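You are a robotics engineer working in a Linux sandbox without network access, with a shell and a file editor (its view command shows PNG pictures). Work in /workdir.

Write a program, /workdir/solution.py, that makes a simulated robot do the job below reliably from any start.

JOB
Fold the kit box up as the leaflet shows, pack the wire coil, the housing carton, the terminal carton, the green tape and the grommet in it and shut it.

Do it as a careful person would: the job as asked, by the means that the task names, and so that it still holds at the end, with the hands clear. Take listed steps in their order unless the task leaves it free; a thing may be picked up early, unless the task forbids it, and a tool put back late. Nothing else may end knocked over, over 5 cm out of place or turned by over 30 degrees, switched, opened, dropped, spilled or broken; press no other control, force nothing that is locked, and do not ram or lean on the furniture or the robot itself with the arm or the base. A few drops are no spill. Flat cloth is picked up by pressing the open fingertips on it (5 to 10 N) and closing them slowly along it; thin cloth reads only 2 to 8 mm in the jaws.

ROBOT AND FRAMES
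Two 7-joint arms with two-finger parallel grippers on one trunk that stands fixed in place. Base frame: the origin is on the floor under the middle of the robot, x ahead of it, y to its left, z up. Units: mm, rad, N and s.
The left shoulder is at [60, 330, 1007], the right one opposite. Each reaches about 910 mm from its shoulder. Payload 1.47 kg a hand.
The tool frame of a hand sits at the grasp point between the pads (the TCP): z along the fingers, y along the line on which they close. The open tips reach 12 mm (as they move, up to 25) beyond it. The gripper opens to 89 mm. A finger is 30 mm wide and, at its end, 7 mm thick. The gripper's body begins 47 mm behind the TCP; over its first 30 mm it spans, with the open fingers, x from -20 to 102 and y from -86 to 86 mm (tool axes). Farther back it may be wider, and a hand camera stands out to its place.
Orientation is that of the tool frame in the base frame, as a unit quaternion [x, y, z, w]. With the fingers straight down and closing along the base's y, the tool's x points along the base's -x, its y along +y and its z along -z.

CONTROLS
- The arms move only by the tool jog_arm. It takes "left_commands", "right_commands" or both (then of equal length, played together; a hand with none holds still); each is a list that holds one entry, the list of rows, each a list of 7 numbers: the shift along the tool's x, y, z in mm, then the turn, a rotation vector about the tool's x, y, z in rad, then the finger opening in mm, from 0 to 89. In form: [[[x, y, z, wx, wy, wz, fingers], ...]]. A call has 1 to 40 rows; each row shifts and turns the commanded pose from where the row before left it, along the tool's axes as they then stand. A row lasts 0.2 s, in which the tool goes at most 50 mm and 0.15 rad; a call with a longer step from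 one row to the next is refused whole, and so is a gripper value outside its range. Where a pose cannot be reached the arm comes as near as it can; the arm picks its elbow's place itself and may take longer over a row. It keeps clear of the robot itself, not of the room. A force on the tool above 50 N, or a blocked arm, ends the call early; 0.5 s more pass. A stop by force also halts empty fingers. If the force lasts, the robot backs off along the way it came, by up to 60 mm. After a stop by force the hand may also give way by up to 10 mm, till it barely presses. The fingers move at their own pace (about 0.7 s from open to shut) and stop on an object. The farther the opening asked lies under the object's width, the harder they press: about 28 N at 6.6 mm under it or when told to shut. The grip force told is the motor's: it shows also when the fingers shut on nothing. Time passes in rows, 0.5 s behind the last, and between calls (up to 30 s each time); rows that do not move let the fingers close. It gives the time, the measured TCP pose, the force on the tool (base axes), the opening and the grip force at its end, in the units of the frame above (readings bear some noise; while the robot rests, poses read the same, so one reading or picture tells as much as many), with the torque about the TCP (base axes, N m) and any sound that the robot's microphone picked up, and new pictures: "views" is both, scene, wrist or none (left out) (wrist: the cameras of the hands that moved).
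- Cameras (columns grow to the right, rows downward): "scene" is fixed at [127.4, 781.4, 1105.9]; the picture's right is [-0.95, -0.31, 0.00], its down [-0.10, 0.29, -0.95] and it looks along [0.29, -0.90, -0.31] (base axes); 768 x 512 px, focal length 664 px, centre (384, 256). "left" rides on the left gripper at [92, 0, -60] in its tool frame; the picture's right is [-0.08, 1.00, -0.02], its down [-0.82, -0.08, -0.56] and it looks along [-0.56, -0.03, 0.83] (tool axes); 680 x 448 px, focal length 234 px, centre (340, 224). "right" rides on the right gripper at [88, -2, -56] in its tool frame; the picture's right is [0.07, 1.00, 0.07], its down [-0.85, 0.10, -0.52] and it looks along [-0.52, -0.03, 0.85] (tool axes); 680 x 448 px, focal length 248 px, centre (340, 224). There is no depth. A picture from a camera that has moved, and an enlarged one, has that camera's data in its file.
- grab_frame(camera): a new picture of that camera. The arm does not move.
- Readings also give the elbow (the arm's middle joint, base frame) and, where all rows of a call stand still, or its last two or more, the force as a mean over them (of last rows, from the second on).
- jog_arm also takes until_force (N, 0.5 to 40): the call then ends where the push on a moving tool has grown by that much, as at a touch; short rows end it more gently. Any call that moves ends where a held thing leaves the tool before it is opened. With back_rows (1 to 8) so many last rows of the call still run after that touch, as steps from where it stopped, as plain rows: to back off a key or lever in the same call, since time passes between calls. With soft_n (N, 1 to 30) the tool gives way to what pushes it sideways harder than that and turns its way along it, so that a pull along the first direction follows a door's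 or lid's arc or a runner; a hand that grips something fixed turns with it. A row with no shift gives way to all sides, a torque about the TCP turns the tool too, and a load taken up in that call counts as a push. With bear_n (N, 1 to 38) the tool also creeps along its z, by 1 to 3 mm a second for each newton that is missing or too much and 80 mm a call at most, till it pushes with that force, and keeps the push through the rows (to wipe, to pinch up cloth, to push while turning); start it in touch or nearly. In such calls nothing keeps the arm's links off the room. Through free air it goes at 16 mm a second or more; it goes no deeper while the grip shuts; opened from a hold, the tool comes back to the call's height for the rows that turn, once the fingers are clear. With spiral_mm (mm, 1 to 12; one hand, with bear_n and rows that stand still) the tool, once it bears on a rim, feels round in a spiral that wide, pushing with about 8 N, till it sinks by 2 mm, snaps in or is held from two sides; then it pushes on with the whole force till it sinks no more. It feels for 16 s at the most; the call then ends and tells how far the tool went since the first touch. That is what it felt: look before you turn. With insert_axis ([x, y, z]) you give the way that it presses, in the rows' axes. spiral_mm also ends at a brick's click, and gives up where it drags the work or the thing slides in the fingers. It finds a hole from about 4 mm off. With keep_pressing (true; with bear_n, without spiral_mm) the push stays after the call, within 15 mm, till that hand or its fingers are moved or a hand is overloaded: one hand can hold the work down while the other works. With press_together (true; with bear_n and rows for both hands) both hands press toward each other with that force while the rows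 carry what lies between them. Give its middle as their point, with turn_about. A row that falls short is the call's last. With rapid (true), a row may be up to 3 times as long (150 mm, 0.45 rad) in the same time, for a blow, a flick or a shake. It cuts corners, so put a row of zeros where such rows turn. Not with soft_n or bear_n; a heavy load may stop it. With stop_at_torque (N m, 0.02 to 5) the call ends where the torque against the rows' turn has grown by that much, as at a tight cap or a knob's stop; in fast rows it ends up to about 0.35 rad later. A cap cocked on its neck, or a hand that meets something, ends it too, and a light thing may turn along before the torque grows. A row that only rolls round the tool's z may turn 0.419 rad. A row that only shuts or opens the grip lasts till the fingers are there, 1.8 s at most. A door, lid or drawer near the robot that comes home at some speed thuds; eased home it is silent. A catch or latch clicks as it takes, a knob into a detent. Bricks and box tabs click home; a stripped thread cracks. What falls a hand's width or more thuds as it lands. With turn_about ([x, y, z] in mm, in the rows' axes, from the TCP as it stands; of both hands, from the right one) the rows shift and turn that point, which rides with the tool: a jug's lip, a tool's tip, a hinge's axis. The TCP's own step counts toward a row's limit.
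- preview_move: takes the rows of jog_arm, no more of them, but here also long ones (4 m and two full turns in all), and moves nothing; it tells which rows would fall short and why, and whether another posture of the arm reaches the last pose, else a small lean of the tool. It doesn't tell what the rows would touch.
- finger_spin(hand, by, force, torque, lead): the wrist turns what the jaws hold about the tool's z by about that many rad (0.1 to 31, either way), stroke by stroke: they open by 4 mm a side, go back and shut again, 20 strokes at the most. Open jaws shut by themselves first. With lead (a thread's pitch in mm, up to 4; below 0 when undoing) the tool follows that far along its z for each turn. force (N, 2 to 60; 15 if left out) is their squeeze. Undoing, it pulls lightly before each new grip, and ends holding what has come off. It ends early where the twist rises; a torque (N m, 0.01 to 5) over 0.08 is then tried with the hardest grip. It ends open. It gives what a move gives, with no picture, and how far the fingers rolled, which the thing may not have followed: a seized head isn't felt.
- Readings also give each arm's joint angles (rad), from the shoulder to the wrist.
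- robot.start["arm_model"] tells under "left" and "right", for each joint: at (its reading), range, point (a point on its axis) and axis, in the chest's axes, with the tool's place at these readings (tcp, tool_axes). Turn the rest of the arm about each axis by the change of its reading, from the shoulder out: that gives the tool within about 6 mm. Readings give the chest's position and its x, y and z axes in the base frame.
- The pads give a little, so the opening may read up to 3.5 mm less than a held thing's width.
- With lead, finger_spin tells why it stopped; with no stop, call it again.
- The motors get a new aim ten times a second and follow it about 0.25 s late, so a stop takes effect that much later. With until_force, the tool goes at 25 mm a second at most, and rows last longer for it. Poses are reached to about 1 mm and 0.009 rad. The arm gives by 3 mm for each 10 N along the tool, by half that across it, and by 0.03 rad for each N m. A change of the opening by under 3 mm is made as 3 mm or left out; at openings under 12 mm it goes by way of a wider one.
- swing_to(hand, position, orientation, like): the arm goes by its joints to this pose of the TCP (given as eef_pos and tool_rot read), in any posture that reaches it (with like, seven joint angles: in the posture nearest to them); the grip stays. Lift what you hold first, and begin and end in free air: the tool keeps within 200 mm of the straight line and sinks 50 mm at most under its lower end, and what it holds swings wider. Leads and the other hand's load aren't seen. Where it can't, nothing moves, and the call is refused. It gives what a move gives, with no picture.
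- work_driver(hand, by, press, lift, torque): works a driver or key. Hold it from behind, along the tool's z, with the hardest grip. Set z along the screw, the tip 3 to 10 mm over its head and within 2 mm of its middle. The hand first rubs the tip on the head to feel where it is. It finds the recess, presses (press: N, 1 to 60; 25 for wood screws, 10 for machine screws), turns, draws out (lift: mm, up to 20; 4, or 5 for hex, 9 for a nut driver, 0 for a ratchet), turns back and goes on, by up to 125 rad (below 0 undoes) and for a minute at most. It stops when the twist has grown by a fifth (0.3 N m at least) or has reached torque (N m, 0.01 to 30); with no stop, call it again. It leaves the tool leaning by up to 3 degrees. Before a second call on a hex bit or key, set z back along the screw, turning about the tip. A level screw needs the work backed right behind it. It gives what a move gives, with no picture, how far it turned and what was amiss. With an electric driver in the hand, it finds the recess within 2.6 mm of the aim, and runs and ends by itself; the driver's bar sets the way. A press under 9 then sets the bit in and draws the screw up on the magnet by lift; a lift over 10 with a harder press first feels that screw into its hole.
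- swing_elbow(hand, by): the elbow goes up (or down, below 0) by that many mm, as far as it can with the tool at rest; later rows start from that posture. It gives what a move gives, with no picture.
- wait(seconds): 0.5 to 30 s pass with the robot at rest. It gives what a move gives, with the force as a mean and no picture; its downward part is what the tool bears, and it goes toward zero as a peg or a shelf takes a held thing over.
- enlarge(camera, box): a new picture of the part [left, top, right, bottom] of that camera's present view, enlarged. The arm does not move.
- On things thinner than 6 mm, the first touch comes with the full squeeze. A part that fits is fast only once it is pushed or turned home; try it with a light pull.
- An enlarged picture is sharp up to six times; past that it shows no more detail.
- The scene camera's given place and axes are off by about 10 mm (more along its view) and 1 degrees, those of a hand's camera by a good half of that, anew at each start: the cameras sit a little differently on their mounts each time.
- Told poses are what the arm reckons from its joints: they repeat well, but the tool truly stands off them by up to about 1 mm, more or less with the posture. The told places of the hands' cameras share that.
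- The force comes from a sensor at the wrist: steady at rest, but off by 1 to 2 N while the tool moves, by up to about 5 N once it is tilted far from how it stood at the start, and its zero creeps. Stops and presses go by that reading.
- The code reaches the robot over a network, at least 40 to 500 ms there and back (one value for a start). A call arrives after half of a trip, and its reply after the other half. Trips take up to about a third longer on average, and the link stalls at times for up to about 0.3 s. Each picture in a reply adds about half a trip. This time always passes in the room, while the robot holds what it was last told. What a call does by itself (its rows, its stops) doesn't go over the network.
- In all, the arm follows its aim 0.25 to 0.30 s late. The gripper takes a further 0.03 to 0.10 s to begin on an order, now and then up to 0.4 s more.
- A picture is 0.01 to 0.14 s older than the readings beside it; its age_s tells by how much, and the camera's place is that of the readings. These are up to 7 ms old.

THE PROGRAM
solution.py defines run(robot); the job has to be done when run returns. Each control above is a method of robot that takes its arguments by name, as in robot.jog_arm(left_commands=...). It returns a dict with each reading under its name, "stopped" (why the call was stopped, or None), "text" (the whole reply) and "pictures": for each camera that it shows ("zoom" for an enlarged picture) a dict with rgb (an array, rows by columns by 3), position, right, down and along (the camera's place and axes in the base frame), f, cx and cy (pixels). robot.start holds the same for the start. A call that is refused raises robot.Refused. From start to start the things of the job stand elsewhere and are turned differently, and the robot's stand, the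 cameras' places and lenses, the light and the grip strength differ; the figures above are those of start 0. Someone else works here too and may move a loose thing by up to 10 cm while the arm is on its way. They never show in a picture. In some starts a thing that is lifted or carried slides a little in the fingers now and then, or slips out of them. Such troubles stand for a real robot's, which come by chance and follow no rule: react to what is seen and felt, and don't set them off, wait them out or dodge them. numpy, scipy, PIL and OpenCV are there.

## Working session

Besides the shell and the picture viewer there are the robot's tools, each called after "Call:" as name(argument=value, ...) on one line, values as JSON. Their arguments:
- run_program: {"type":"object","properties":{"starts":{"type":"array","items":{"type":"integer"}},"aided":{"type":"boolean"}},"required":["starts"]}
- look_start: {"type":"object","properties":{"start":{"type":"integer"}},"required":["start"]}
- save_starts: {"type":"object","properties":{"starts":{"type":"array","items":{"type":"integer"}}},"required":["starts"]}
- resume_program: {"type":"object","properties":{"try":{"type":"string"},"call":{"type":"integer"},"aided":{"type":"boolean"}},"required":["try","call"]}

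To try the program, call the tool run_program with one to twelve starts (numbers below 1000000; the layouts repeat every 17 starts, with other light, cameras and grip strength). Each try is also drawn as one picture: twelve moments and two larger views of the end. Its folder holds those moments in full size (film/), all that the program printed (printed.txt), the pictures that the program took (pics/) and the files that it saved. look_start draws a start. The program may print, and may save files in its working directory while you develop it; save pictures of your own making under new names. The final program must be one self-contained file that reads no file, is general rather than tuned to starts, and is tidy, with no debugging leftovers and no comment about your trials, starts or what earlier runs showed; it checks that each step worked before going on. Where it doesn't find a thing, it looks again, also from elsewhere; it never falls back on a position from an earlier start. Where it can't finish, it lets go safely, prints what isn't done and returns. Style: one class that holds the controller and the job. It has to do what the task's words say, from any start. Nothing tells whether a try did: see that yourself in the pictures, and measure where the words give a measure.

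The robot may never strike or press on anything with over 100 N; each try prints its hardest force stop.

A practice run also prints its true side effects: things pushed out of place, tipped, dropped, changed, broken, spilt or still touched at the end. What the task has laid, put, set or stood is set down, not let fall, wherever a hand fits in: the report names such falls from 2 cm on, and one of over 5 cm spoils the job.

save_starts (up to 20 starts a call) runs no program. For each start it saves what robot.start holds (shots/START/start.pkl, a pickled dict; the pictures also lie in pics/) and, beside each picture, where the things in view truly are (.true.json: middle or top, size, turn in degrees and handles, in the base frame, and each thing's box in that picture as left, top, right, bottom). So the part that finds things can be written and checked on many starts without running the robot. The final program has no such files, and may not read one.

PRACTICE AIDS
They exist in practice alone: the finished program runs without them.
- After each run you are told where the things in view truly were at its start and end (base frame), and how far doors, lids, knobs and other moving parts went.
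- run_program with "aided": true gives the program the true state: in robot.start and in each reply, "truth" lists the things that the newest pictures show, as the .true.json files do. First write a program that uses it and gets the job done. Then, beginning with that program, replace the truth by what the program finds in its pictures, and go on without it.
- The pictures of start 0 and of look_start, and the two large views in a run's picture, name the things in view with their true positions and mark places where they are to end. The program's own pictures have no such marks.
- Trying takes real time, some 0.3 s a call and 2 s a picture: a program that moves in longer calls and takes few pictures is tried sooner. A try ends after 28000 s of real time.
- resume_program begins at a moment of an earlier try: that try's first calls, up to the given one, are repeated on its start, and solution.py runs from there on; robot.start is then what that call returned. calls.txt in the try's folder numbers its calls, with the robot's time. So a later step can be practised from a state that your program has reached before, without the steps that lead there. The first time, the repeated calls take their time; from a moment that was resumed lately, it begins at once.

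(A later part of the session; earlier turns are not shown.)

```bash
cd /workdir && cat src/50_handling.py src/60_layout.py
```

```text
    # ------------------------------------------------------------------ handling the parts

    def part_distance(self, points, but=None):
        """The level distance of base frame points from the nearest part."""
        distance = np.full(points.shape[:-1], np.inf)
        for name, seen in self.parts.items():
            if name != but:
                local = (points - seen.middle) @ turn(Z, seen.angle)
                length, width = np.divide(seen.size, 2)
                distance = np.minimum(distance, slab_distance(local, length, -width, width) if 'carton' in name
                                      else np.linalg.norm(local[..., :2], axis=-1) - length)
        return distance

    def best_grip(self, hand, name, folded):
        """The grip with the most room round the hand, if the box is folded or flat. The coil is taken by its wall."""
        seen = self.parts[name]
        bearing = self.bearing(hand, seen.middle)
        oblong = seen.size[0] > 1.25 * seen.size[1] or 'carton' in name
        width = seen.size[1] * (.32 if name == 'wire coil' else 1)
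        offset = np.linalg.det(self.frame) * (seen.size[1] - width) / 2
        grips = []
        for angle, play in itertools.product(range(0, 360, 180 if oblong else 15), (20, 10)):
            angle += seen.angle
            spot = seen.middle + level(angle + 90) * offset
            R = self.eased(hand, spot + Z * 70, upright(level(angle)))[1]
            gap = min(OPEN, width + play)
            fingers = spot + np.array([(x, side * (gap / 2 + y), 0) for x in (-15, 0, 15) for y in (0, 13)
                                       for side in (1, -1)]) @ R.T
            body = spot + np.array([(x, side * y, -70) for x, y in ((0, 86), (112, 35), (-57, 30)) for side in (1, -1)]) @ R.T
            low, high = self.part_distance(fingers, name).min(), look_up(self.room, body).min() + 10
            if folded:
                low = min(low, abs(slab_distance(self.to_box(fingers), 91, -93, 92)).min() - 3)
                high = min(high, slab_distance(self.to_box(body), 90, 150, 315).min() - 10)
            room = min(low - 2, high / 3, 140 - abs(wrap(angle - bearing)))
            worth = min(room, 8) + play / 4 - abs(wrap(angle - bearing)) / 60 - 60 * abs(R[2, 1])
            grips.append(Grip(worth, room, spot, R, gap, width))
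        return max(grips, key=lambda grip: grip.worth)

    def inspect(self, name):
        """Looks at a part from right above it, and at its neighbours; returns the hand that looked."""
        for _ in range(5):
            expected = self.parts[name].middle
            hand = self.nearer(expected)
            self.park(OTHER[hand])
            view = self.classify(self.look_down(hand, expected))
            self.note_parts([view], doubt=1)
            if self.note_parts([view], [name]):
                self.seek(name)
            elif np.linalg.norm(self.parts[name].middle - expected) < 20:
                return hand
        raise RuntimeError(f'the {name} does not keep still')

    def footing(self, point):
        """The top of the table or of the card at this place."""
        return np.array([*point[:2], self.origin[2] + CARD * (flat_distance(self.to_box(point)) < 0)])

    def headroom(self, start, end):
        """The height that clears everything between two places."""
        way = self.to_box(np.linspace(start, end, 30))
        if not self.folded:
            return 45
        return np.max(np.interp(way[:, 1], [60, 230], [RIM + 14, 165]) * (slab_distance(way, 90, -95, 315) < 70),
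                      initial=45)

    def take(self, hand, name, grip):
        """Closes the hand on a part; returns the TCP's place from the part's foot, or None at a miss."""
        foot = self.footing(self.parts[name].middle)
        clearance = PARTS[name].grip_height + 15 * abs(grip.R[2, 0]) + grip.width / 2 * abs(grip.R[2, 1])
        tcp = np.array([*grip.spot[:2], foot[2] + clearance]) - grip.R[:, 2] * tip_length(grip.width)
        self.travel(hand, Aim(tcp + Z * 36, grip.R, grip.gap), self.headroom(self.tcp(hand), tcp) + 40)
        if self.touch(hand, 36, step=5, force=4):
            self.move(hand, Aim(self.tcp(hand) + Z * 1.5))
            if self.tcp(hand)[2] > tcp[2] + 8:
                return None
        for squeeze in (4, 7.5, 11):
            self.move(hand, Aim(gap=grip.width - squeeze), STAY)
            if self.holds(hand):
                return self.sent[hand][0] - foot if abs(self.width(hand) - grip.width) < 8 else None
        return None

    def holds(self, hand):
        return self.now[hand + '_grip_force'] > 8

    def set_down(self, hand, tcp, R):
        """Carries what the hand holds to a pose and lowers it; tells whether it came to stand there."""
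        self.sync(hand)
        start = self.tcp(hand)
        floor = [-np.inf, -np.inf, tcp[2] + self.headroom(start, tcp)]
        self.move(hand, Aim(np.maximum(start, floor)), Aim(np.maximum(tcp, floor), R), step=30)
        for shift in (0, 6, -6, 12, -12):
            self.move(hand, Aim(tcp + R[:, 0] * shift + Z * 62, R))
            if not self.holds(hand) or not (self.touch(hand, 56, step=5, force=3) or self.touch(hand, 14, force=2.5)):
                return False
            if self.tcp(hand)[2] < tcp[2] + 12:
                return self.holds(hand)
            self.move(hand, Aim(self.tcp(hand) + Z * 8))
        return False

    def transfer(self, hand, name, grip, middle, angle):
        """Takes a part and sets it down with its middle at this place, turned by this angle; tells whether that worked."""
        seen, change = self.parts[name], turn(Z, angle)
        held = self.take(hand, name, grip)
        done = held is not None and self.set_down(hand, self.footing(middle) + change @ held, change @ grip.R)
        if done:
            self.parts[name] = seen._replace(middle=middle, angle=seen.angle + angle)
        elif held is not None and self.holds(hand):
            self.set_down(hand, self.footing(seen.middle) + held, grip.R)
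        self.sync(hand)
        self.move(hand, Aim(gap=self.width(hand) + 8), STAY)
        self.move(hand, Aim(self.tcp(hand) + Z * 65), step=20)
        return done

    # ------------------------------------------------------------------ making room

    def swept_distance(self, points, origin, frame):
        """How far points are from the blank on its way to a pose, and from the fingers that lift its edges there."""
        angle = wrap(heading(frame[:, 1]) - heading(self.frame[:, 1]))
        local = (points - origin) @ frame
        distances = [slab_distance(local, 185, -50, 70), slab_distance(local, 45, -245, 0)]
        for t in np.linspace(0, 1, 7):
            between = self.origin + (origin - self.origin) * t
            distances.append(flat_distance((points - between) @ turn(Z, angle * t) @ self.frame))
        return np.min(distances, 0)

    def in_the_way(self, origin, frame):
        distances = self.swept_distance(np.array([seen.middle for seen in self.parts.values()]), origin, frame)
        return [name for name, distance in zip(self.parts, distances) if distance < self.parts[name].size[0] / 2 + 10]

    def strain(self, origins, frame):
        """How much these poses lack table under the box, room for the hands and reach."""
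        def at(*points):
            return origins[:, None] + np.array([(u, v, 0) for u, v in points]) @ frame.T

        lacks = [(3, 22 - look_up(self.inland, at((-92, -97), (-92, 97), (-40, -215), (-20, 330)))),
                 (3, 45 - look_up(self.room, at((195, -30), (195, 15), (195, 60), (160, -150), (160, 150), (100, 250),
                                                (0, -300), (60, 400), (40, 500), (20, 600), (0, 650)))),
                 (.1, 110 - look_up(self.room, at(*[(170, v) for v in range(-200, 501, 70)], (0, 620)))),
                 (2, np.minimum(*(self.reach(hand, at((165, 10))) for hand in HANDS)) + 10 - REACH),
                 (.3, self.reach(self.front, at((140, -130), (50, 50))) - REACH),
                 (.3, self.reach(self.rear, at((140, 130), (50, -50))) - REACH),
                 (.3, 330 - self.reach(self.front, at((-165, 10), (0, -225)))),
                 (.3, 380 - self.reach(self.rear, at((0, 450), (0, 600))))]
        return sum(weight * lack.max(1).clip(0) for weight, lack in lacks)

    def work_pose(self):
        """The nearest pose of the blank in which both hands can do every fold."""
        origins = self.origin + np.array(list(itertools.product(range(-150, 151, 10), range(-300, 301, 15), [0])))
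        skew = wrap(heading(self.frame[:, 1]) - 90, 180)
        options = []
        for angle in range(-100, 101, 4):
            if abs(skew + angle) < 22:
                frame = turn(Z, angle) @ self.frame
                shift = np.linalg.norm(origins - self.origin, axis=1) + 3 * abs(angle)
                cost = self.strain(origins, frame) + shift / 25 + 8 * (shift > 0) + max(0, abs(skew + angle) - 10)
                options += [(cost[i] + 5 * len(self.in_the_way(origins[i], frame)), origins[i], frame)
                            for i in np.argsort(cost)[:40]]
        return min(options, key=lambda option: option[0])[1:]

    def free_spot(self, hand, name, origin, frame):
        """A place near a part where it is easy to take and clear of the box and of its way to this pose."""
        seen = self.parts[name]
        cells, radius = GRID + Z * self.origin[2], seen.size[0] / 2
        reach = self.reach(hand, cells)
        slack = np.min([self.inland - radius - 25, self.room - 120, reach - 370, REACH - 20 - reach,
                        self.swept_distance(cells, origin, frame) - radius - 25,
                        slab_distance((cells - origin) @ frame, 90, 150, 315) - 110,
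                        self.part_distance(cells, name) - radius - 40], 0)
        merit = 20 * slack.clip(max=0) - np.linalg.norm(cells - seen.middle, axis=-1)
        return cells[np.unravel_index(merit.argmax(), merit.shape)]

    def set_aside(self, name, origin, frame):
        hand = self.inspect(name)
        self.transfer(hand, name, self.best_grip(hand, name, self.folded), self.free_spot(hand, name, origin, frame), 0)

    def drag(self, origin, frame):
        """Slides the blank to a pose, with a fingertip on each of its far ears."""
        def fingers(z, step=None):
            plans = {}
            for hand in HANDS:
                side = self.side(hand)
                aim = self.aim(hand, 113 * U + 120 * side + Z * z, upright(U, side, 15))
                p, R = self.eased(hand, aim.p, aim.R)
                plans[hand] = [Aim(p + Z * 15 * abs(R[2, 0]), R, 0, step)]
            return plans

        for hand in (self.front, self.rear):
            self.travel(hand, *fingers(25)[hand], 110)
        self.move_both(fingers(CARD + 3, 10))
        self.move_both(dict.fromkeys(HANDS, [STAY] * 3), bear_n=10)
        start, to_lid = self.origin, self.frame[:, 1]
        angle = wrap(heading(frame[:, 1]) - heading(to_lid))
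        plans = {hand: [] for hand in HANDS}
        for t in np.linspace(0, 1, 8):
            self.set_pose(start + (origin - start) * t, turn(Z, angle * t) @ to_lid)
            for hand, aims in fingers(CARD - 3, 10).items():
                plans[hand] += aims
        self.move_both(plans, bear_n=10)
        self.move_both({hand: [Aim(self.tcp(hand) + Z * 110)] for hand in HANDS}, step=20)

    def measure(self, hand):
        """Locates the box from above; returns the view."""
        self.park(OTHER[hand])
        view = self.look_down(hand, self.to_base(V * (0 if self.folded else 60)))
        self.locate(hand, view)
        return view

    def lay_out(self):
        """Moves parts aside and slides the blank to where it can be folded."""
        origin, frame = self.work_pose()
        for attempt in range(14):
            blocking = self.in_the_way(origin, frame)
            if blocking:
                self.set_aside(blocking[0], origin, frame)
                continue
            self.measure(self.front)
            near = np.linalg.norm(self.origin - origin) < 25 and self.frame[:, 1] @ frame[:, 1] > cos(4)
            easy = self.strain(self.origin[None], self.frame) < self.strain(origin[None], frame) + 8 + 3 * attempt
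            if near and easy and not self.in_the_way(self.origin, self.frame):
                break
            if not self.in_the_way(origin, frame):
                self.drag(origin, frame)
        else:
            raise RuntimeError('the blank could not be brought into reach')
        for name in PARTS:
            if self.best_grip(self.nearer(self.parts[name].middle), name, folded=True).room < 3:
                self.set_aside(name, self.origin, self.frame)
```

```bash
cd /workdir && cat src/70_folding.py src/80_packing.py; cat exp/h.py exp/r.py
```

```text
    # ------------------------------------------------------------------ folding

    def press(self, hand, force):
        """Bears on what lies under the fingertips with this box frame force, and keeps doing so."""
        force = self.frame @ force
        axis = self.press_axis[hand] = unit(self.give(hand) @ force)
        self.try_move(hand, *[STAY] * 7, bear_n=float(force @ axis), keep_pressing=True,
                      insert_axis=[*map(float, axis @ self.sent[hand][1])])

    def release(self, hand):
        """Ends a press."""
        if hand in self.press_axis:
            self.sync(hand)
            away = Aim(self.tcp(hand) - self.press_axis.pop(hand) * 45, gap=self.gap[hand] + 4)
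            self.try_move(hand, away, step=10)
            self.sync(hand)

    def pin(self, hand, u, v, sideways=0):
        """Holds the box down by its floor, with the hand leaning to its own side."""
        side = self.side(hand)
        self.travel(hand, self.aim(hand, U * u + side * v + Z * 17, upright(-side, side, 40), 50), 90)
        self.press(hand, U * sideways - Z * 30)

    def edge_pose(self, hand, edge, place, load=(0, 0, 0), finger=-1, share=1, yaw=-3.5, roll=5.5, step=None):
        """The waypoint that sets the narrow face of one of the two fingers against an edge of the card.

        The place is counted outward and upward from the edge as it lies flat. As the share goes
        to zero, the hand shuts and stands up straight.
        """
        local = np.column_stack([edge.out, edge.along, Z])
        tilt = local @ turn(Z, yaw * share) @ turn(X, roll * share) @ turn(Y, -1) @ local.T
        to_finger = edge.along * 29 * finger * share
        tip = edge.point + edge.out * place[0] + Z * place[1] + to_finger + tilt @ (edge.out * 15.5 - to_finger)
        return self.aim(hand, tip, tilt @ upright(edge.camera), 50 * share * (share > .25), step, load)

    def catch_edge(self, hand, edge, push):
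        """Pushes one finger's sharp corner against an edge, to lift it and hand it on to the other finger's face.

        Returns the edge where it was felt, and the waypoints of that lift.
        """
        def low(place, load=(0, 0, 0), step=None):
            return self.edge_pose(hand, edge, place, load, 1, 1, 3.5, -1, step)

        self.move(hand, low((-20, CARD + 5)))
        if self.touch(hand, 11):
            edge = edge._replace(point=edge.point + Z * np.clip(self.tip(hand)[2] - CARD - .8, -2, 1.5))
        lead = [low((-20, CARD + 5)), low((5, CARD + 5)), STAY, low((5, 0), Z * 2), low((0, 0), Z * 2 + edge.out)]
        depth = 0
        for _ in range(4):
            self.move(hand, *lead, low((depth, 0), edge.out * (push + 1.5) + Z * 3, 4))
            force, lead = self.force(hand) @ self.frame, []
            felt = force @ edge.out - .4 * max(0, force[2])
            depth -= np.clip((push - felt) * .7, -3, 5)
            if felt > push - 4:
                edge = edge._replace(point=edge.point + edge.out * depth)
                break
        walk = ((0, 3), 1, 3.5, 1), ((-.3, 6.5), 1, 3.5, 5.5), ((-.3, 6.5), 1, 0, 5.5), ((-.3, 1), -1, -3.5, 5.5)
        return edge, [self.edge_pose(hand, edge, place, edge.out * push - Z, finger, 1, yaw, roll)
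                      for place, finger, yaw, roll in walk]

    def fold_side(self, sign):
        """Folds a side wall so far inward that it springs back to upright; tells whether it was felt to the end."""
        out, length = U * sign, SIDE_EDGE - SIDE_CREASE
        outside = self.to_base(out * 165)
        hand = self.front if self.reach(self.front, outside) < REACH - 10 else self.nearer(outside)
        self.measure(hand)
        edge = Edge(out * SIDE_EDGE - self.side(hand) * 28, out, -self.side(hand), U)
        self.travel(hand, self.aim(hand, edge.point + Z * 25, gap=50), 70)
        self.pin(OTHER[hand], -35 * sign, 45, 5 * sign)
        edge, aims = self.catch_edge(hand, edge, 12)

        def against(angle, load, clear=0):
            radial, normal = out * cos(angle) + Z * sin(angle), out * sin(angle) - Z * cos(angle)
            point = radial * length - Z * 10 if angle < 90 else radial * (length - 10) + Z * CARD / 2
            point = point + normal * (CARD / 2 + clear)
            apart = edge._replace(point=edge.point - edge.along * np.interp(angle, [60, 115], [0, 55]))
            share = np.interp(angle, [52, 85], [1, 0])
            return self.edge_pose(hand, apart, (point @ out - length, point[2]), normal * load, share=share)

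        for angle in np.arange(14, 53, 7.5):
            place = length * (cos(angle) - 1), length * sin(angle) - np.interp(angle, [17, 52], [5.5, 9])
            load = out * np.interp(angle, [17, 52], [12, 3]) - Z * np.interp(angle, [17, 35], [2, 1])
            aims.append(self.edge_pose(hand, edge, place, load))
        self.move(hand, *aims, *(against(angle, 4) for angle in range(60, 141, 8)))
        if self.wait(hand) @ out < 1.5:
            return False
        for load in range(11, 26, 2):
            self.move(hand, against(150, load), STAY, STAY, STAY)
            corner = self.tip(hand) - edge.point - out * (15.5 - length) - Z * CARD / 2
            if heading([corner @ out, corner[2]]) > 147:
                break
        self.move(hand, against(150, 9))
        self.wait(hand, 8)
        self.move(hand, *(against(angle, 0, 5) for angle in (139, 127, 115, 102, 90)), against(90, 0, 20))
        points, outward, height = self.outline
        flat = (points[:, 0] * sign < 88) | (abs(points[:, 1]) > 153)
        self.outline = Outline(points[flat], outward[flat], height)
        return True

    def fold_ear(self, hand, sign):
        """Swings an ear inward so far that it springs back to square; tells whether it was felt."""
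        side, aims = self.side(hand), []
        hinge = U * sign * SIDE_CREASE + side * EAR_CREASE + Z * 21.5
        for angle in np.linspace(-65, 155, 16):
            along, behind = side * cos(angle) - U * sign * sin(angle), side * sin(angle) + U * sign * cos(angle)
            finger = max(abs(behind) @ [15, 6.5, 0], abs(behind) @ [8, 13, 0])
            aims.append(self.aim(hand, hinge + along * 44 + behind * (finger + CARD / 2)))
        self.travel(hand, aims[0], 70)
        self.move(hand, *aims)
        spring = self.wait(hand, 2)
        self.move(hand, *aims[:-8:-1], Aim(aims[-7].p + Z * 60))
        return (spring - self.wait(hand, 1)) @ behind > .25

    def straddle(self, v, z, gap, lean, step=5):
        """The waypoint of the front hand astride the front wall, with its inner fingertip at this place."""
        middle = V * v + Z * z - (V * cos(lean) + Z * sin(lean)) * gap / 2
        return self.aim(self.front, middle, upright(U, -V, lean), gap, step)

    def raise_front(self):
        """Lifts the front panel by its edge until the inner wall hangs over the ears; tells whether it is felt there."""
        hand = self.front
        edge = Edge(V * FRONT_EDGE, -V, U, -V)
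        self.travel(hand, self.aim(hand, edge.point + Z * 25, upright(-V), 50), 90)
        edge, aims = self.catch_edge(hand, edge, 8)
        for inward, z, push in ((1.3, 9.5, 6), (5.3, 23, 4.5), (12.4, 36, 3.5), (24.3, 49, 3), (40.6, 60, 3)):
            aims += [self.edge_pose(hand, edge, (-inward, z), -V * push, step=8), STAY]
        for inward, z, share in ((59.4, 70, .5), (79.5, 82, 0), (103, 85.5, 0), (126, 82.5, 0), (140, 74.5, 0), (144.5, 66, 0)):
            load = Z * 2 * (1 - share) - V * (1 + share)
            aims.append(self.edge_pose(hand, edge, (-inward, z), load, share=share, step=8))
        self.move(hand, *aims)
        if self.wait(hand)[2] < 1.5:
            return False
        self.move(hand, *(self.straddle(-63, 64, gap, 0, None) for gap in range(0, 61, 12)), STAY)
        return True

    def roll_inner_wall(self):
        """Closes the inner wall on the front wall and presses its tabs home; tells whether the wall stands."""
        hand = self.front
        for pose in ((-60, 64, 60, 20), (-56, 60, 58, 20), (-55, 52, 54, 20), (-55, 44, 52, 20), (-58, 35, 48, 20),
                     (-62, 27, 42, 16), (-68, 20, 33, 12), (-63, 8, 36, 0)):
            self.move(hand, self.straddle(*pose), STAY)
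            if np.linalg.norm(self.force(hand)) > 22:
                break
        else:
            self.move(hand, *(self.straddle(gap - 98, 7, gap, 0) for gap in (28, 22, 16, 8, 0)), STAY, STAY)
        if self.width(hand) < 12:
            self.move(hand, self.straddle(-80, 14, 30, 0), STAY, self.aim(hand, [0, FRONT_WALL, 64], gap=30),
                      self.aim(hand, [0, FRONT_WALL, 62]), STAY, STAY)
            self.press(hand, -Z * 27)
            stands = abs(self.tip(hand)[2] - RIM - 1) < 4
            self.release(hand)
            if stands:
                return True
        self.move(hand, self.straddle(-62, 100, 85, 20, 15), self.straddle(-62, 68, 85, 20))
        return False

    def pinch_front(self):
        """Takes the box by its front wall; tells whether the wall is in the fingers."""
        hand = self.front
        self.measure(hand)
        self.travel(hand, self.aim(hand, [0, FRONT_WALL, 62], gap=36), 75)
        self.move(hand, STAY, self.aim(hand, [0, FRONT_WALL, 15], gap=36), self.aim(hand, [0, FRONT_WALL, 15]), STAY, STAY)
        return 6 < self.width(hand) < 13

    def under_lid(self, angle, v):
        """The waypoint of a finger outside this point of the lid, which is in line with the back wall at this angle."""
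        return self.aim(self.rear, lid_point(angle, 0, v, -12), SLANTED)

    def raise_lid(self, end, top):
        """Tilts the box, slips a finger under the lid's end and folds it up with the back wall; tells whether it was felt."""
        hand, tilt = self.rear, turn(U, 15)
        self.travel(hand, self.aim(hand, [0, end + 40, 50], SLANTED), 190)
        self.move(self.front, self.aim(self.front, [0, -97, 12] + tilt @ [0, 3.5, 15], tilt @ DOWN), swing=.05)
        self.move(hand, self.aim(hand, [0, end - 30, 50], SLANTED), self.aim(hand, [0, end - 40, 72], SLANTED))
        self.move_both({self.front: [self.aim(self.front, [0, FRONT_WALL, 15])],
                        hand: [self.aim(hand, [0, end - 55, 88], SLANTED, step=4)]}, swing=.05)
        arc = [self.under_lid(angle, np.interp(angle, [35, 65], [end - 27, 305])) for angle in range(30, top + 1, 10)]
        self.move(hand, *arc)
        spring = self.wait(hand, 3)
        self.move(hand, *arc[::-1], self.under_lid(27, end + 35))
        return (spring - self.wait(hand, 1)) @ V > .3

    def pinch_card(self, hand, *aims):
        """Goes through waypoints that end in a pinch; backs out again unless the fingers hold card."""
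        self.move(hand, *aims, STAY, STAY)
        if 1.2 < self.width(hand) < 6:
            return True
        self.move(hand, *aims[-2::-1])
        return False

    def fold_wing(self, sign, lid):
        """Twists a wing of the lid, which rests at this angle, so far that it springs back to square."""
        hand, frame = self.rear, turn(U, lid)

        def pinch(angle, gap=0, back=0, slant=None):
            slant = slant or np.interp(angle, [15, 130], [8, 42])
            across = frame @ (U * sign * cos(angle) + Z * sin(angle))
            away = frame @ V * cos(slant) + across * sin(slant)
            tip = lid_point(lid, sign * WING_CREASE, 301) + across * 29 + away * back
            return self.aim(hand, tip, axes(-away, -across), gap)

        self.move(hand, Aim(self.to_base([0, 400, 240])))
        if not self.pinch_card(hand, pinch(0, 60, 70), STAY, pinch(0, 60), pinch(0)):
            return False
        self.move(hand, *map(pinch, np.linspace(7.5, 150, 20)))
        self.wait(hand, 10)
        held = self.width(hand) > 1.2
        self.move(hand, *(pinch(angle, slant=42) for angle in np.linspace(140, 95, 6)),
                  pinch(95, 24, 0, 42), STAY, pinch(95, 24, 90, 42))
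        return held

    def fold_flap(self, lid):
        """Tilts the flap of the lid, which rests at this angle, so far that it springs back to a little under square."""
        hand = self.rear

        def pinch(lid, angle, gap=0, back=0):
            along = turn(U, lid + angle) @ V
            return self.aim(hand, lid_point(lid, 0, FLAP_CREASE) + along * (16 + back), axes(-along, U), gap)

        self.move(hand, Aim(self.to_base([0, 420, 240])))
        if not self.pinch_card(hand, pinch(lid, 0, 60, 60), STAY, pinch(lid, 0, 60), pinch(lid, 0)):
            return False
        self.move(hand, *(pinch(lid + (3 - lid) * t, 135 * t) for t in np.linspace(0, 1, 14)))
        self.wait(hand, 8)
        held = self.width(hand) > 1.2
        self.move(hand, *(pinch(3 + 17 * t, 135 - 54 * t) for t in np.linspace(0, 1, 7)),
                  pinch(20, 81, 24), STAY, pinch(20, 81, 24, 70))
        return held

    def fold_sides(self):
        for sign in (-1, 1):
            insist('a side wall did not come up', self.fold_side, sign)

    def fold_front(self):
        self.measure(self.front)
        self.travel(self.front, self.aim(self.front, [60, -140, 90]), 90)
        self.pin(self.rear, 0, 50)
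        for sign in (1, -1):
            insist('a front ear was not felt', self.fold_ear, self.front, sign)
        insist('the front wall did not come up', self.raise_front)
        insist('the inner wall did not lock', self.roll_inner_wall)
        points, outward, height = self.outline
        self.outline = Outline(points[points[:, 1] > 0], outward[points[:, 1] > 0], height)

    def fold_back(self):
        insist('the front wall was not in the fingers', self.pinch_front)
        for sign in (1, -1):
            insist('a back ear was not felt', self.fold_ear, self.rear, sign)
        insist('the back wall did not come up', self.raise_lid, FLAP_EDGE, 100)

    def fold_lid(self):
        rests = 33, 24, 42
        for sign in (-1, 1):
            if not any(self.fold_wing(sign, lid) for lid in rests):
                raise RuntimeError('a wing was not in the fingers')
        if not any(map(self.fold_flap, rests)):
            raise RuntimeError('the flap was not in the fingers')
        insist('the lid did not come up', self.raise_lid, FLAP_CREASE, 90)
        self.move(self.front, Aim(gap=30), STAY, STAY)
        self.outline, self.folded = TRAY, True
        self.measure(self.front)

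    # ------------------------------------------------------------------ packing and shutting

    def in_slot(self, view, name):
        """Tells whether a view shows the part's colour at its place in the box."""
        part = PARTS[name]
        spots = np.array([level(angle) * part.size[1] * share for angle in range(0, 360, 15) for share in (.3, .4)])
        pixels = project(view, self.to_base(spots + [*part.slot[:2], CARD + part.widest]))
        mask = view['colours'][part.colour] | (view['colours']['white'] & ('carton' in name))
        return np.nanmean(sample(mask, pixels)) > .25

    def pack_part(self, name):
        """Sets a part into its place in the box, or first nearer if it lies far out; tells whether it is in."""
        hand = self.inspect(name)
        grip = self.best_grip(hand, name, folded=True)
        if -grip.R[2, 2] < cos(4):
            self.transfer(hand, name, grip, self.free_spot(hand, name, self.origin, self.frame), 0)
            return False
        u, v, angle = PARTS[name].slot
        middle, angle = self.to_base([u, v, 0]), heading(self.frame @ level(angle))
        if name != 'wire coil':
            angle = self.bearing(hand, middle) + wrap(angle - self.bearing(hand, middle), 180)
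        if not self.transfer(hand, name, grip, middle, angle - heading(grip.R[:, 0])):
            return False
        return self.in_slot(self.classify(self.measure(hand)), name)

    def pack(self):
        for name in PARTS:
            insist(f'the {name} did not get into the box', self.pack_part, name, tries=7)

    def on_lid(self, angle):
        """The waypoint of a finger on the lid once that has turned by this angle on the upright back wall."""
        return self.aim(self.rear, V * BACK_CREASE + Z * RIM + turn(U, angle) @ [0, 12, 150], SLANTED)

    def shut_lid(self):
        """Swings the lid shut, while a finger on the front wall holds the box and guides the flap in."""
        hand, guide = self.rear, upright(-V, -V, 22)
        self.measure(self.front)
        self.travel(self.front, self.aim(self.front, [0, -99, RIM + 4], guide), 90)
        self.press(self.front, -Z * 15)
        self.travel(hand, self.under_lid(13, 375), 190)
        self.move(hand, *(self.under_lid(angle, 305) for angle in (13, *range(30, 91, 15))), *map(self.on_lid, (10, 20, 30)))
        free = self.try_move(hand, *map(self.on_lid, range(35, 86, 5)), until_force=10)
        self.release(self.front)
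        self.move(self.front, Aim(self.tcp(self.front) - self.frame[:, 1] * 60))
        if free:
            self.try_move(hand, self.on_lid(88), self.on_lid(97), until_force=7)
            self.wait(hand, 8)
        down = self.tip(hand)[2] < RIM + 14
        self.move(hand, Aim(self.tcp(hand) + Z * 60), step=10)
        return free and down

    def shut(self):
        insist('the lid did not shut', self.shut_lid, tries=1)
        self.measure(self.front)

    # ------------------------------------------------------------------ the job

    def let_go(self):
        """Sets down what a hand still carries, opens the fingers and takes the hands clear."""
        for hand in HANDS:
            with contextlib.suppress(RuntimeError, self.robot.Refused):
                self.release(hand)
                self.sync(hand)
                if self.holds(hand) and self.width(hand) > 13:
                    self.touch(hand, self.tip(hand)[2], step=5, force=3)
                self.move(hand, Aim(gap=self.width(hand) + 20), STAY)
        for hand in HANDS:
            with contextlib.suppress(RuntimeError, self.robot.Refused):
                self.park(hand)

    def run(self):
        steps = {'finding the things': self.survey, 'laying the blank out': self.lay_out,
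                 'folding the sides': self.fold_sides, 'folding the front': self.fold_front,
                 'folding the back': self.fold_back, 'folding the wings and the flap': self.fold_lid,
                 'packing the parts': self.pack, 'shutting the box': self.shut}
        for number, step in enumerate(steps.values()):
            try:
                step()
            except (RuntimeError, self.robot.Refused) as trouble:
                print(f'Stopped, because {trouble}. Not done: {", ".join(list(steps)[number:])}.')
                break
        self.let_go()


def run(robot):
    KitBoxJob(robot).run()


import pickle, traceback, time, os
np.set_printoptions(precision=1, suppress=True, linewidth=220)
SH={'left side':'LS','right side':'RS','left front ear':'lfe','right front ear':'rfe','left back ear':'lbe','right back ear':'rbe','front wall':'FW','wall top':'top','inner wall':'in','back wall':'BW','lid':'lid','lid flap':'flap','left lid wing':'lw','right lid wing':'rw'}
LOG=open('log.txt','w')
def log(*a): print(*a,file=LOG,flush=True)
class Spy:
    def __init__(s,r,n=0): s.r=r; s.n=n; s.start=r.start; s.Refused=r.Refused; s.T={}; s.live={}; s.ey=0; s.fmax=0; s.take(r.start)
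    def take(s,r):
        if 'truth' in r: s.live={t['name']:t for t in r['truth']}; s.T.update(s.live)
        if 'right_elbow' in r: s.ey=min(s.ey,r['right_elbow'][1])
    def __getattr__(s,k):
        def f(**kw):
            s.kw=kw; s.n+=1; r=getattr(s.r,k)(**kw); s.take(r)
            if r.get('stopped') and 'changed by as much' not in r['text'] or r.get('heard'): log('   !',s.n,r.get('stopped'),r.get('heard'))
            return r
        return f
def boxpose(L):
    t=L['kit box']; A=[(0,0)]; C=[t['centre'][:2]]
    for k,a in [('left side',(-91.6,0)),('right side',(91.6,0)),('back wall',(0,96.6)),('front wall',(0,-96.6))]:
        if 'kit box '+k in L: A.append(a); C.append(L['kit box '+k]['pivot'][:2])
    for k in ('lid','lid flap','inner wall'):
        if 'kit box '+k in L:
            c=np.array(L['kit box '+k]['centre'][:2]); A.append((0,(c-C[0])@turn(Z,t['yaw'])[:2,1])); C.append(c)
    A=np.array(A,float); C=np.array(C); a=A-A.mean(0); c=C-C.mean(0)
    yaw=np.degrees(np.arctan2((a[:,0]*c[:,1]-a[:,1]*c[:,0]).sum(),(a*c).sum())) if len(A)>1 else t['yaw']
    return np.array([*(C.mean(0)-turn(Z,yaw)[:2,:2]@A.mean(0)),0]),yaw
def show(j,tag,h=None):
    S=j.robot; last=j.__dict__.setdefault('last',{}); ch={k:v['now'] for k,v in sorted(S.live.items()) if 'now' in v and abs(v['now']-last.get(k,0))>1.5}; last.update(ch); t=S.live.get('kit box'); b=''
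    if t:
        o,yaw=boxpose(S.live); e=np.array([*j.to_box(o)[:2],wrap(yaw+90-heading(j.frame[:,1]),180),t['tilt']])
        if abs(e-last.get('box',9)).max()>.9: last['box']=e; b='box %.1f %.1f %.1f'%tuple(e[:3])+(' T%d'%t['tilt'] if t['tilt'] else '')
    log('%d t%.0f'%(S.n,j.now['time_s']),tag,*((h[0],'(%.1f %.1f %.1f)'%tuple(j.tip(h)),'F(%.1f %.1f %.1f)'%tuple(j.force(h)@j.frame),'w%.1f/%.0f'%(j.width(h),j.now[h+'_grip_force'])) if h else ()),' '.join('%s %.0f'%(SH[k[8:]],v) for k,v in ch.items()),b)
import sys
VERBOSE=set('press release catch_edge fold_side fold_ear raise_front roll_inner_wall pinch_front raise_lid fold_wing fold_flap pinch_card shut_lid'.split())
_note=KitBoxJob.note
def note(j,r):
    _note(j,r); f=sys._getframe(1); h=None
    while f and f.f_code.co_name in('move_both','try_move','move','touch','g'):
        if 'plans' in f.f_locals: h=j.lasthand=list(f.f_locals['plans'])[-1]
        f=f.f_back
    if f.f_code.co_name in VERBOSE: show(j,'    '+f.f_code.co_name,h or j.__dict__.get('lasthand'))
KitBoxJob.note=note
def trace(name,extra=None,when=None):
    f=getattr(KitBoxJob,name)
    def g(j,*a,**k):
        r=f(j,*a,**k); h=a[0] if a and isinstance(a[0],str) and a[0] in HANDS else None
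        if when and not when(*a): return r
        show(j,'  '+name+' '+' '.join(x for x in a if isinstance(x,str) and x not in HANDS)+(' '+str(extra(j,r,*a,**k)) if extra else ''),h); return r
    setattr(KitBoxJob,name,g)
def parterr(j,n):
    t=j.robot.T.get(n); s=j.parts.get(n)
    return s and '%s %s d%.1f'%(s.middle[:2].round(),np.array(s.size).round(),s.doubt)+(' err %s %s'%((s.middle-t['centre'])[:2],'T%d'%t['tilt'] if t.get('tilt') else '') if t else '')
trace('fit_outline',lambda j,r,*a,**k:'%.2f'%r[0])
trace('inspect',lambda j,r,n:parterr(j,n)); trace('seek'); trace('drag')
trace('take',lambda j,r,h,n,g:'%s room%.0f w%.1f'%(r,g.room,g.width)); trace('set_down',lambda j,r,h,tcp,*a:'%s dz%.1f'%(r,j.tcp(h)[2]-tcp[2])); trace('transfer',lambda j,r,h,n,*a:'%s %s'%(r,parterr(j,n)))
trace('work_pose',lambda j,r:'%s %.0f -> %s %.0f strain %.0f'%(j.origin,heading(j.frame[:,1])-90,r[0],heading(r[1][:,1])-90,j.strain(r[0][None],r[1])[0]))
trace('survey',lambda j,r:'dz %.1f '%(j.origin[2]-j.robot.T.get('kit box',{}).get('foot_top_z',[0])[0])+' | '.join(parterr(j,n) or '-' for n in PARTS))
trace('wait',lambda j,r,h,*a:'%.2f %.2f %.2f'%tuple(r),lambda h,s=0:s>.6); trace('in_slot',lambda j,r,v,n:'%s %s'%(r,j.to_box(np.array(j.robot.T.get(n,{}).get('centre',[0,0,0])))))
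VIEWS=[]
_photo=KitBoxJob.photo
def photo(j,h):
    v=_photo(j,h); VIEWS.append(dict({k:x for k,x in v.items() if k!='clear'},n=j.robot.n,truth=dict(j.robot.live),origin=j.origin.copy(),frame=j.frame.copy(),outline=tuple(j.outline))); return v
KitBoxJob.photo=photo
def play(robot,steps,resume=None):
    S=Spy(robot)
    if resume:
        j=KitBoxJob.__new__(KitBoxJob); d=pickle.load(open(resume,'rb')); S.n=d.pop('n'); S.T=dict(d.pop('T'),**S.T); j.__dict__.update(d,robot=S,outline=Outline(*d['outline']),parts={k:Sighting(*v) for k,v in d['parts'].items()}); j.note(robot.start)
    else: j=KitBoxJob(S)
    done=[]
    try:
        for s in steps:
            (getattr(j,s) if isinstance(s,str) else lambda:s(j))(); name=s if isinstance(s,str) else s.__name__
            show(j,'== '+name); done.append('%s:%d'%(name,S.n))
            pickle.dump(dict(j.__dict__,robot=None,outline=tuple(j.outline),n=S.n,T=S.T,parts={k:tuple(v) for k,v in j.parts.items()},now={k:v for k,v in j.now.items() if k!='pictures'}),open('state_%s.pkl'%name,'wb'))
    except Exception as e:
        log(traceback.format_exc()); print('FAILED',S.n,repr(e)[:200],[f.name for f in traceback.extract_tb(e.__traceback__)][1:])
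        log(j.now.get('text','').split('time_s')[0], [l for l in j.now.get('text','').split('\n') if 'short' in l or 'reach' in l])
        for h in HANDS: show(j,'fail',h); log(j.joints(h))
    pickle.dump(VIEWS,open('views.pkl','wb')); print(*done,'elbow %.0f'%S.ey); return j
ALL=['survey','lay_out','fold_sides','fold_front','fold_back','fold_lid','pack','shut','let_go']
def run(robot):
    j=play(robot,ALL); j.wait('left',20)
```

```bash
cd /workdir && for s in 30 20 29; do echo "#### $s"; sed -n '/== fold_lid/,$p' runs/055_start$s/log.txt | cut -c1-200 | head -24; done
```

```text
#### 30
206 t492 == fold_lid  
210 t498   inspect wire coil [ 725. -273.] [78. 75.] d0.1 err [-1.5  0.2]   
215 t507   take wire coil None room30 w24.0 r (271.4 379.7 2.7) F(0.0 0.1 0.3) w14.8/10  
217 t510   transfer wire coil False [ 725. -273.] [78. 75.] d0.1 err [ 0.5 -1.8]  r (271.7 379.8 67.3) F(-0.2 -0.1 -0.4) w22.8/0  
220 t513   inspect wire coil [ 724. -271.] [79. 75.] d0.1 err [-0.3  0.2]   
225 t521   take wire coil None room28 w24.0 r (269.6 376.9 1.9) F(0.1 -0.2 0.1) w14.8/9  
227 t524   transfer wire coil False [ 724. -271.] [79. 75.] d0.1 err [ 0.7 -2.8]  r (269.4 376.7 66.1) F(-0.4 -0.1 0.2) w22.8/0  
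230 t527   inspect wire coil [ 722. -268.] [78. 75.] d0.1 err [-1.2  0.3]   
235 t536   take wire coil None room25 w23.9 r (268.4 374.5 2.9) F(0.1 -0.5 0.1) w14.8/10  
237 t538   transfer wire coil False [ 722. -268.] [78. 75.] d0.1 err [ 0.8 -2.7]  r (268.6 374.3 67.6) F(-0.0 -0.2 -0.5) w22.8/0  
240 t542   inspect wire coil [ 720. -265.] [78. 75.] d0.1 err [-1.1  0.1]   
245 t551   take wire coil None room24 w24.1 r (266.9 371.1 1.9) F(0.2 -0.6 0.0) w14.8/9  
247 t554   transfer wire coil False [ 720. -265.] [78. 75.] d0.1 err [ 0.9 -2.9]  r (266.5 371.6 66.7) F(-0.1 -0.4 -0.2) w22.8/0  
250 t558   inspect wire coil [ 718. -262.] [79. 75.] d0.1 err [-1.3 -0.1]   
255 t566   take wire coil None room21 w24.0 r (265.5 368.2 2.4) F(0.0 -0.4 0.5) w14.8/9  
257 t569   transfer wire coil False [ 718. -262.] [79. 75.] d0.1 err [ 1.7 -3.1]  r (266.2 368.8 66.9) F(-0.4 -0.5 -0.1) w22.8/0  
260 t572   inspect wire coil [ 716. -259.] [79. 75.] d0.1 err [-0.4 -0.3]   
265 t582   take wire coil None room20 w23.9 r (263.6 365.9 2.2) F(-0.0 -0.2 -0.2) w14.8/9  
267 t584   transfer wire coil False [ 716. -259.] [79. 75.] d0.1 err [ 1.6 -2.3]  r (263.6 365.6 67.4) F(0.2 -0.5 -0.2) w22.8/0  
270 t588   inspect wire coil [ 713. -257.] [79. 75.] d0.1 err [-0.8  0.3]   
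275 t596   take wire coil None room26 w23.9 r (256.0 364.7 2.3) F(0.0 -0.6 0.2) w14.8/8  
277 t599   transfer wire coil False [ 713. -257.] [79. 75.] d0.1 err [-0.8 -2.7]  r (255.8 364.6 66.6) F(-0.0 -0.7 -0.3) w22.8/0  
Traceback (most recent call last):
  File "solution.py", line 1351, in play
#### 20
213 t512 == fold_lid  
216 t518   inspect wire coil [ 781. -339.] [76. 72.] d0.2 err [-0.8 -0.3]  BW 17 
221 t527   take wire coil None room24 w23.1 r (214.4 -382.4 3.4) F(0.5 -0.7 0.2) w14.8/8  
223 t530   transfer wire coil False [ 781. -339.] [76. 72.] d0.2 err [0.2 1.7]  r (214.6 -382.6 68.3) F(0.3 -0.4 -0.2) w22.8/0  
226 t533   inspect wire coil [ 781. -342.] [76. 73.] d0.2 err [-0.2 -0.7]   
231 t543   take wire coil None room24 w23.3 r (216.0 -386.0 3.1) F(0.3 -0.2 0.7) w14.8/8  
233 t546   transfer wire coil False [ 781. -342.] [76. 73.] d0.2 err [-1.2  3.3]  r (216.0 -385.5 68.1) F(0.1 -0.5 -0.2) w22.8/0  
236 t549   inspect wire coil [ 781. -345.] [75. 73.] d0.2 err [-0.5  0. ]   
   ! 240 stopped in row 2 (right hand): the held thing left the tool; the commanded pose is now the measured one None
241 t560   take wire coil None room25 w23.3 r (214.1 -387.9 3.5) F(0.4 -0.4 0.3) w14.8/7  
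243 t563   transfer wire coil False [ 781. -345.] [75. 73.] d0.2 err [-0.5  1. ]  r (214.1 -388.0 68.2) F(0.5 0.0 -0.1) w22.8/0  
246 t566   inspect wire coil [ 781. -347.] [76. 73.] d0.2 err [-0.5 -0.9]   
251 t576   take wire coil None room25 w23.3 r (214.8 -389.6 3.1) F(0.6 -0.5 0.3) w14.8/8  
253 t579   transfer wire coil False [ 781. -347.] [76. 73.] d0.2 err [-0.5  1.1]  r (214.5 -390.1 67.9) F(0.2 -0.7 0.0) w22.8/0  
256 t582   inspect wire coil [ 782. -349.] [76. 72.] d0.2 err [-0.2 -0.7]   
261 t591   take wire coil None room25 w23.1 r (213.5 -392.4 3.2) F(0.1 -0.5 0.3) w14.8/7  
263 t594   transfer wire coil False [ 782. -349.] [76. 72.] d0.2 err [-0.2  2.3]  r (213.3 -392.2 68.7) F(0.0 -0.6 -0.1) w22.8/0  
266 t597   inspect wire coil [ 782. -351.] [76. 73.] d0.2 err [-0.3 -0.4]   
271 t608   take wire coil None room26 w23.2 r (214.2 -394.9 3.4) F(0.0 -0.6 0.3) w14.8/8  
273 t610   transfer wire coil False [ 782. -351.] [76. 73.] d0.2 err [-0.3  1.6]  r (213.8 -395.3 68.2) F(-0.6 0.3 -0.4) w22.8/0  
276 t614   inspect wire coil [ 782. -354.] [76. 73.] d0.2 err [ 0.1 -0.8]   
281 t624   take wire coil None room26 w23.2 r (214.7 -398.2 3.3) F(0.1 -0.2 0.3) w14.8/8  
283 t626   transfer wire coil False [ 782. -354.] [76. 73.] d0.2 err [-0.9  3.2]  r (214.1 -397.9 67.4) F(0.1 -0.3 -0.3) w22.8/0  
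Traceback (most recent call last):
#### 29
214 t537 == fold_lid  
217 t542   inspect wire coil [ 345. -464.] [85. 82.] d1.0 err [-0.3  0.6]   
222 t551   take wire coil None room71 w26.3 r (-92.0 -321.5 1.7) F(0.7 -0.2 0.4) w16.8/7  
224 t554   transfer wire coil False [ 345. -464.] [85. 82.] d1.0 err [1.7 1.6]  r (-92.0 -321.5 66.6) F(0.6 -0.2 -0.1) w24.8/0  
227 t558   inspect wire coil [ 343. -466.] [86. 82.] d1.0 err [0.5 0.5]   
232 t567   take wire coil None room70 w26.2 r (-98.5 -319.0 2.2) F(0.7 0.0 0.2) w16.1/3  
234 t570   transfer wire coil False [ 343. -466.] [86. 82.] d1.0 err [-0.5  1.5]  r (-98.4 -319.4 67.5) F(0.9 -0.5 0.1) w24.1/0  
237 t573   inspect wire coil [ 342. -466.] [86. 81.] d1.0 err [-1.6  0.8]   
242 t582   take wire coil None room70 w25.9 r (-97.1 -320.5 2.7) F(0.4 0.1 0.3) w16.1/5  
244 t585   transfer wire coil False [ 342. -466.] [86. 81.] d1.0 err [-0.6  1.8]  r (-97.7 -320.3 67.6) F(0.9 -0.2 -0.1) w24.1/0  
247 t588   inspect wire coil [ 342. -468.] [86. 81.] d1.0 err [-0.9  0. ]   
252 t596   take wire coil None room70 w25.9 r (-97.1 -323.3 1.0) F(0.7 -0.1 0.2) w16.4/6  
254 t599   transfer wire coil False [ 342. -468.] [86. 81.] d1.0 err [-2.9 -5. ]  r (-97.0 -322.9 66.5) F(1.0 0.2 0.0) w24.5/0  
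257 t603   inspect wire coil [ 344. -462.] [85. 82.] d1.0 err [-0.7  0.7]   
262 t612   take wire coil None room72 w26.2 r (-92.0 -318.2 2.4) F(0.9 -0.2 0.3) w16.4/6  
264 t615   transfer wire coil False [ 344. -462.] [85. 82.] d1.0 err [1.3 1.7]  r (-91.3 -318.4 66.9) F(0.4 0.2 -0.2) w24.8/0  
267 t618   inspect wire coil [ 342. -464.] [86. 81.] d1.0 err [-0.8  0.2]   
272 t626   take wire coil None room72 w26.0 r (-100.8 -317.5 1.7) F(0.2 -0.5 0.1) w16.4/6  
274 t629   transfer wire coil False [ 342. -464.] [86. 81.] d1.0 err [0.2 2.2]  r (-100.7 -317.4 66.7) F(0.1 -0.2 -0.4) w24.5/0  
277 t633   inspect wire coil [ 341. -466.] [85. 81.] d1.0 err [-0.8  0.1]   
282 t641   take wire coil None room73 w25.9 r (-95.0 -320.9 3.0) F(0.6 0.1 0.1) w16.4/8  
284 t644   transfer wire coil False [ 341. -466.] [85. 81.] d1.0 err [1.2 0.1]  r (-95.3 -320.3 67.2) F(0.3 0.1 -0.4) w24.5/0  
Traceback (most recent call last):
  File "solution.py", line 1351, in play
```

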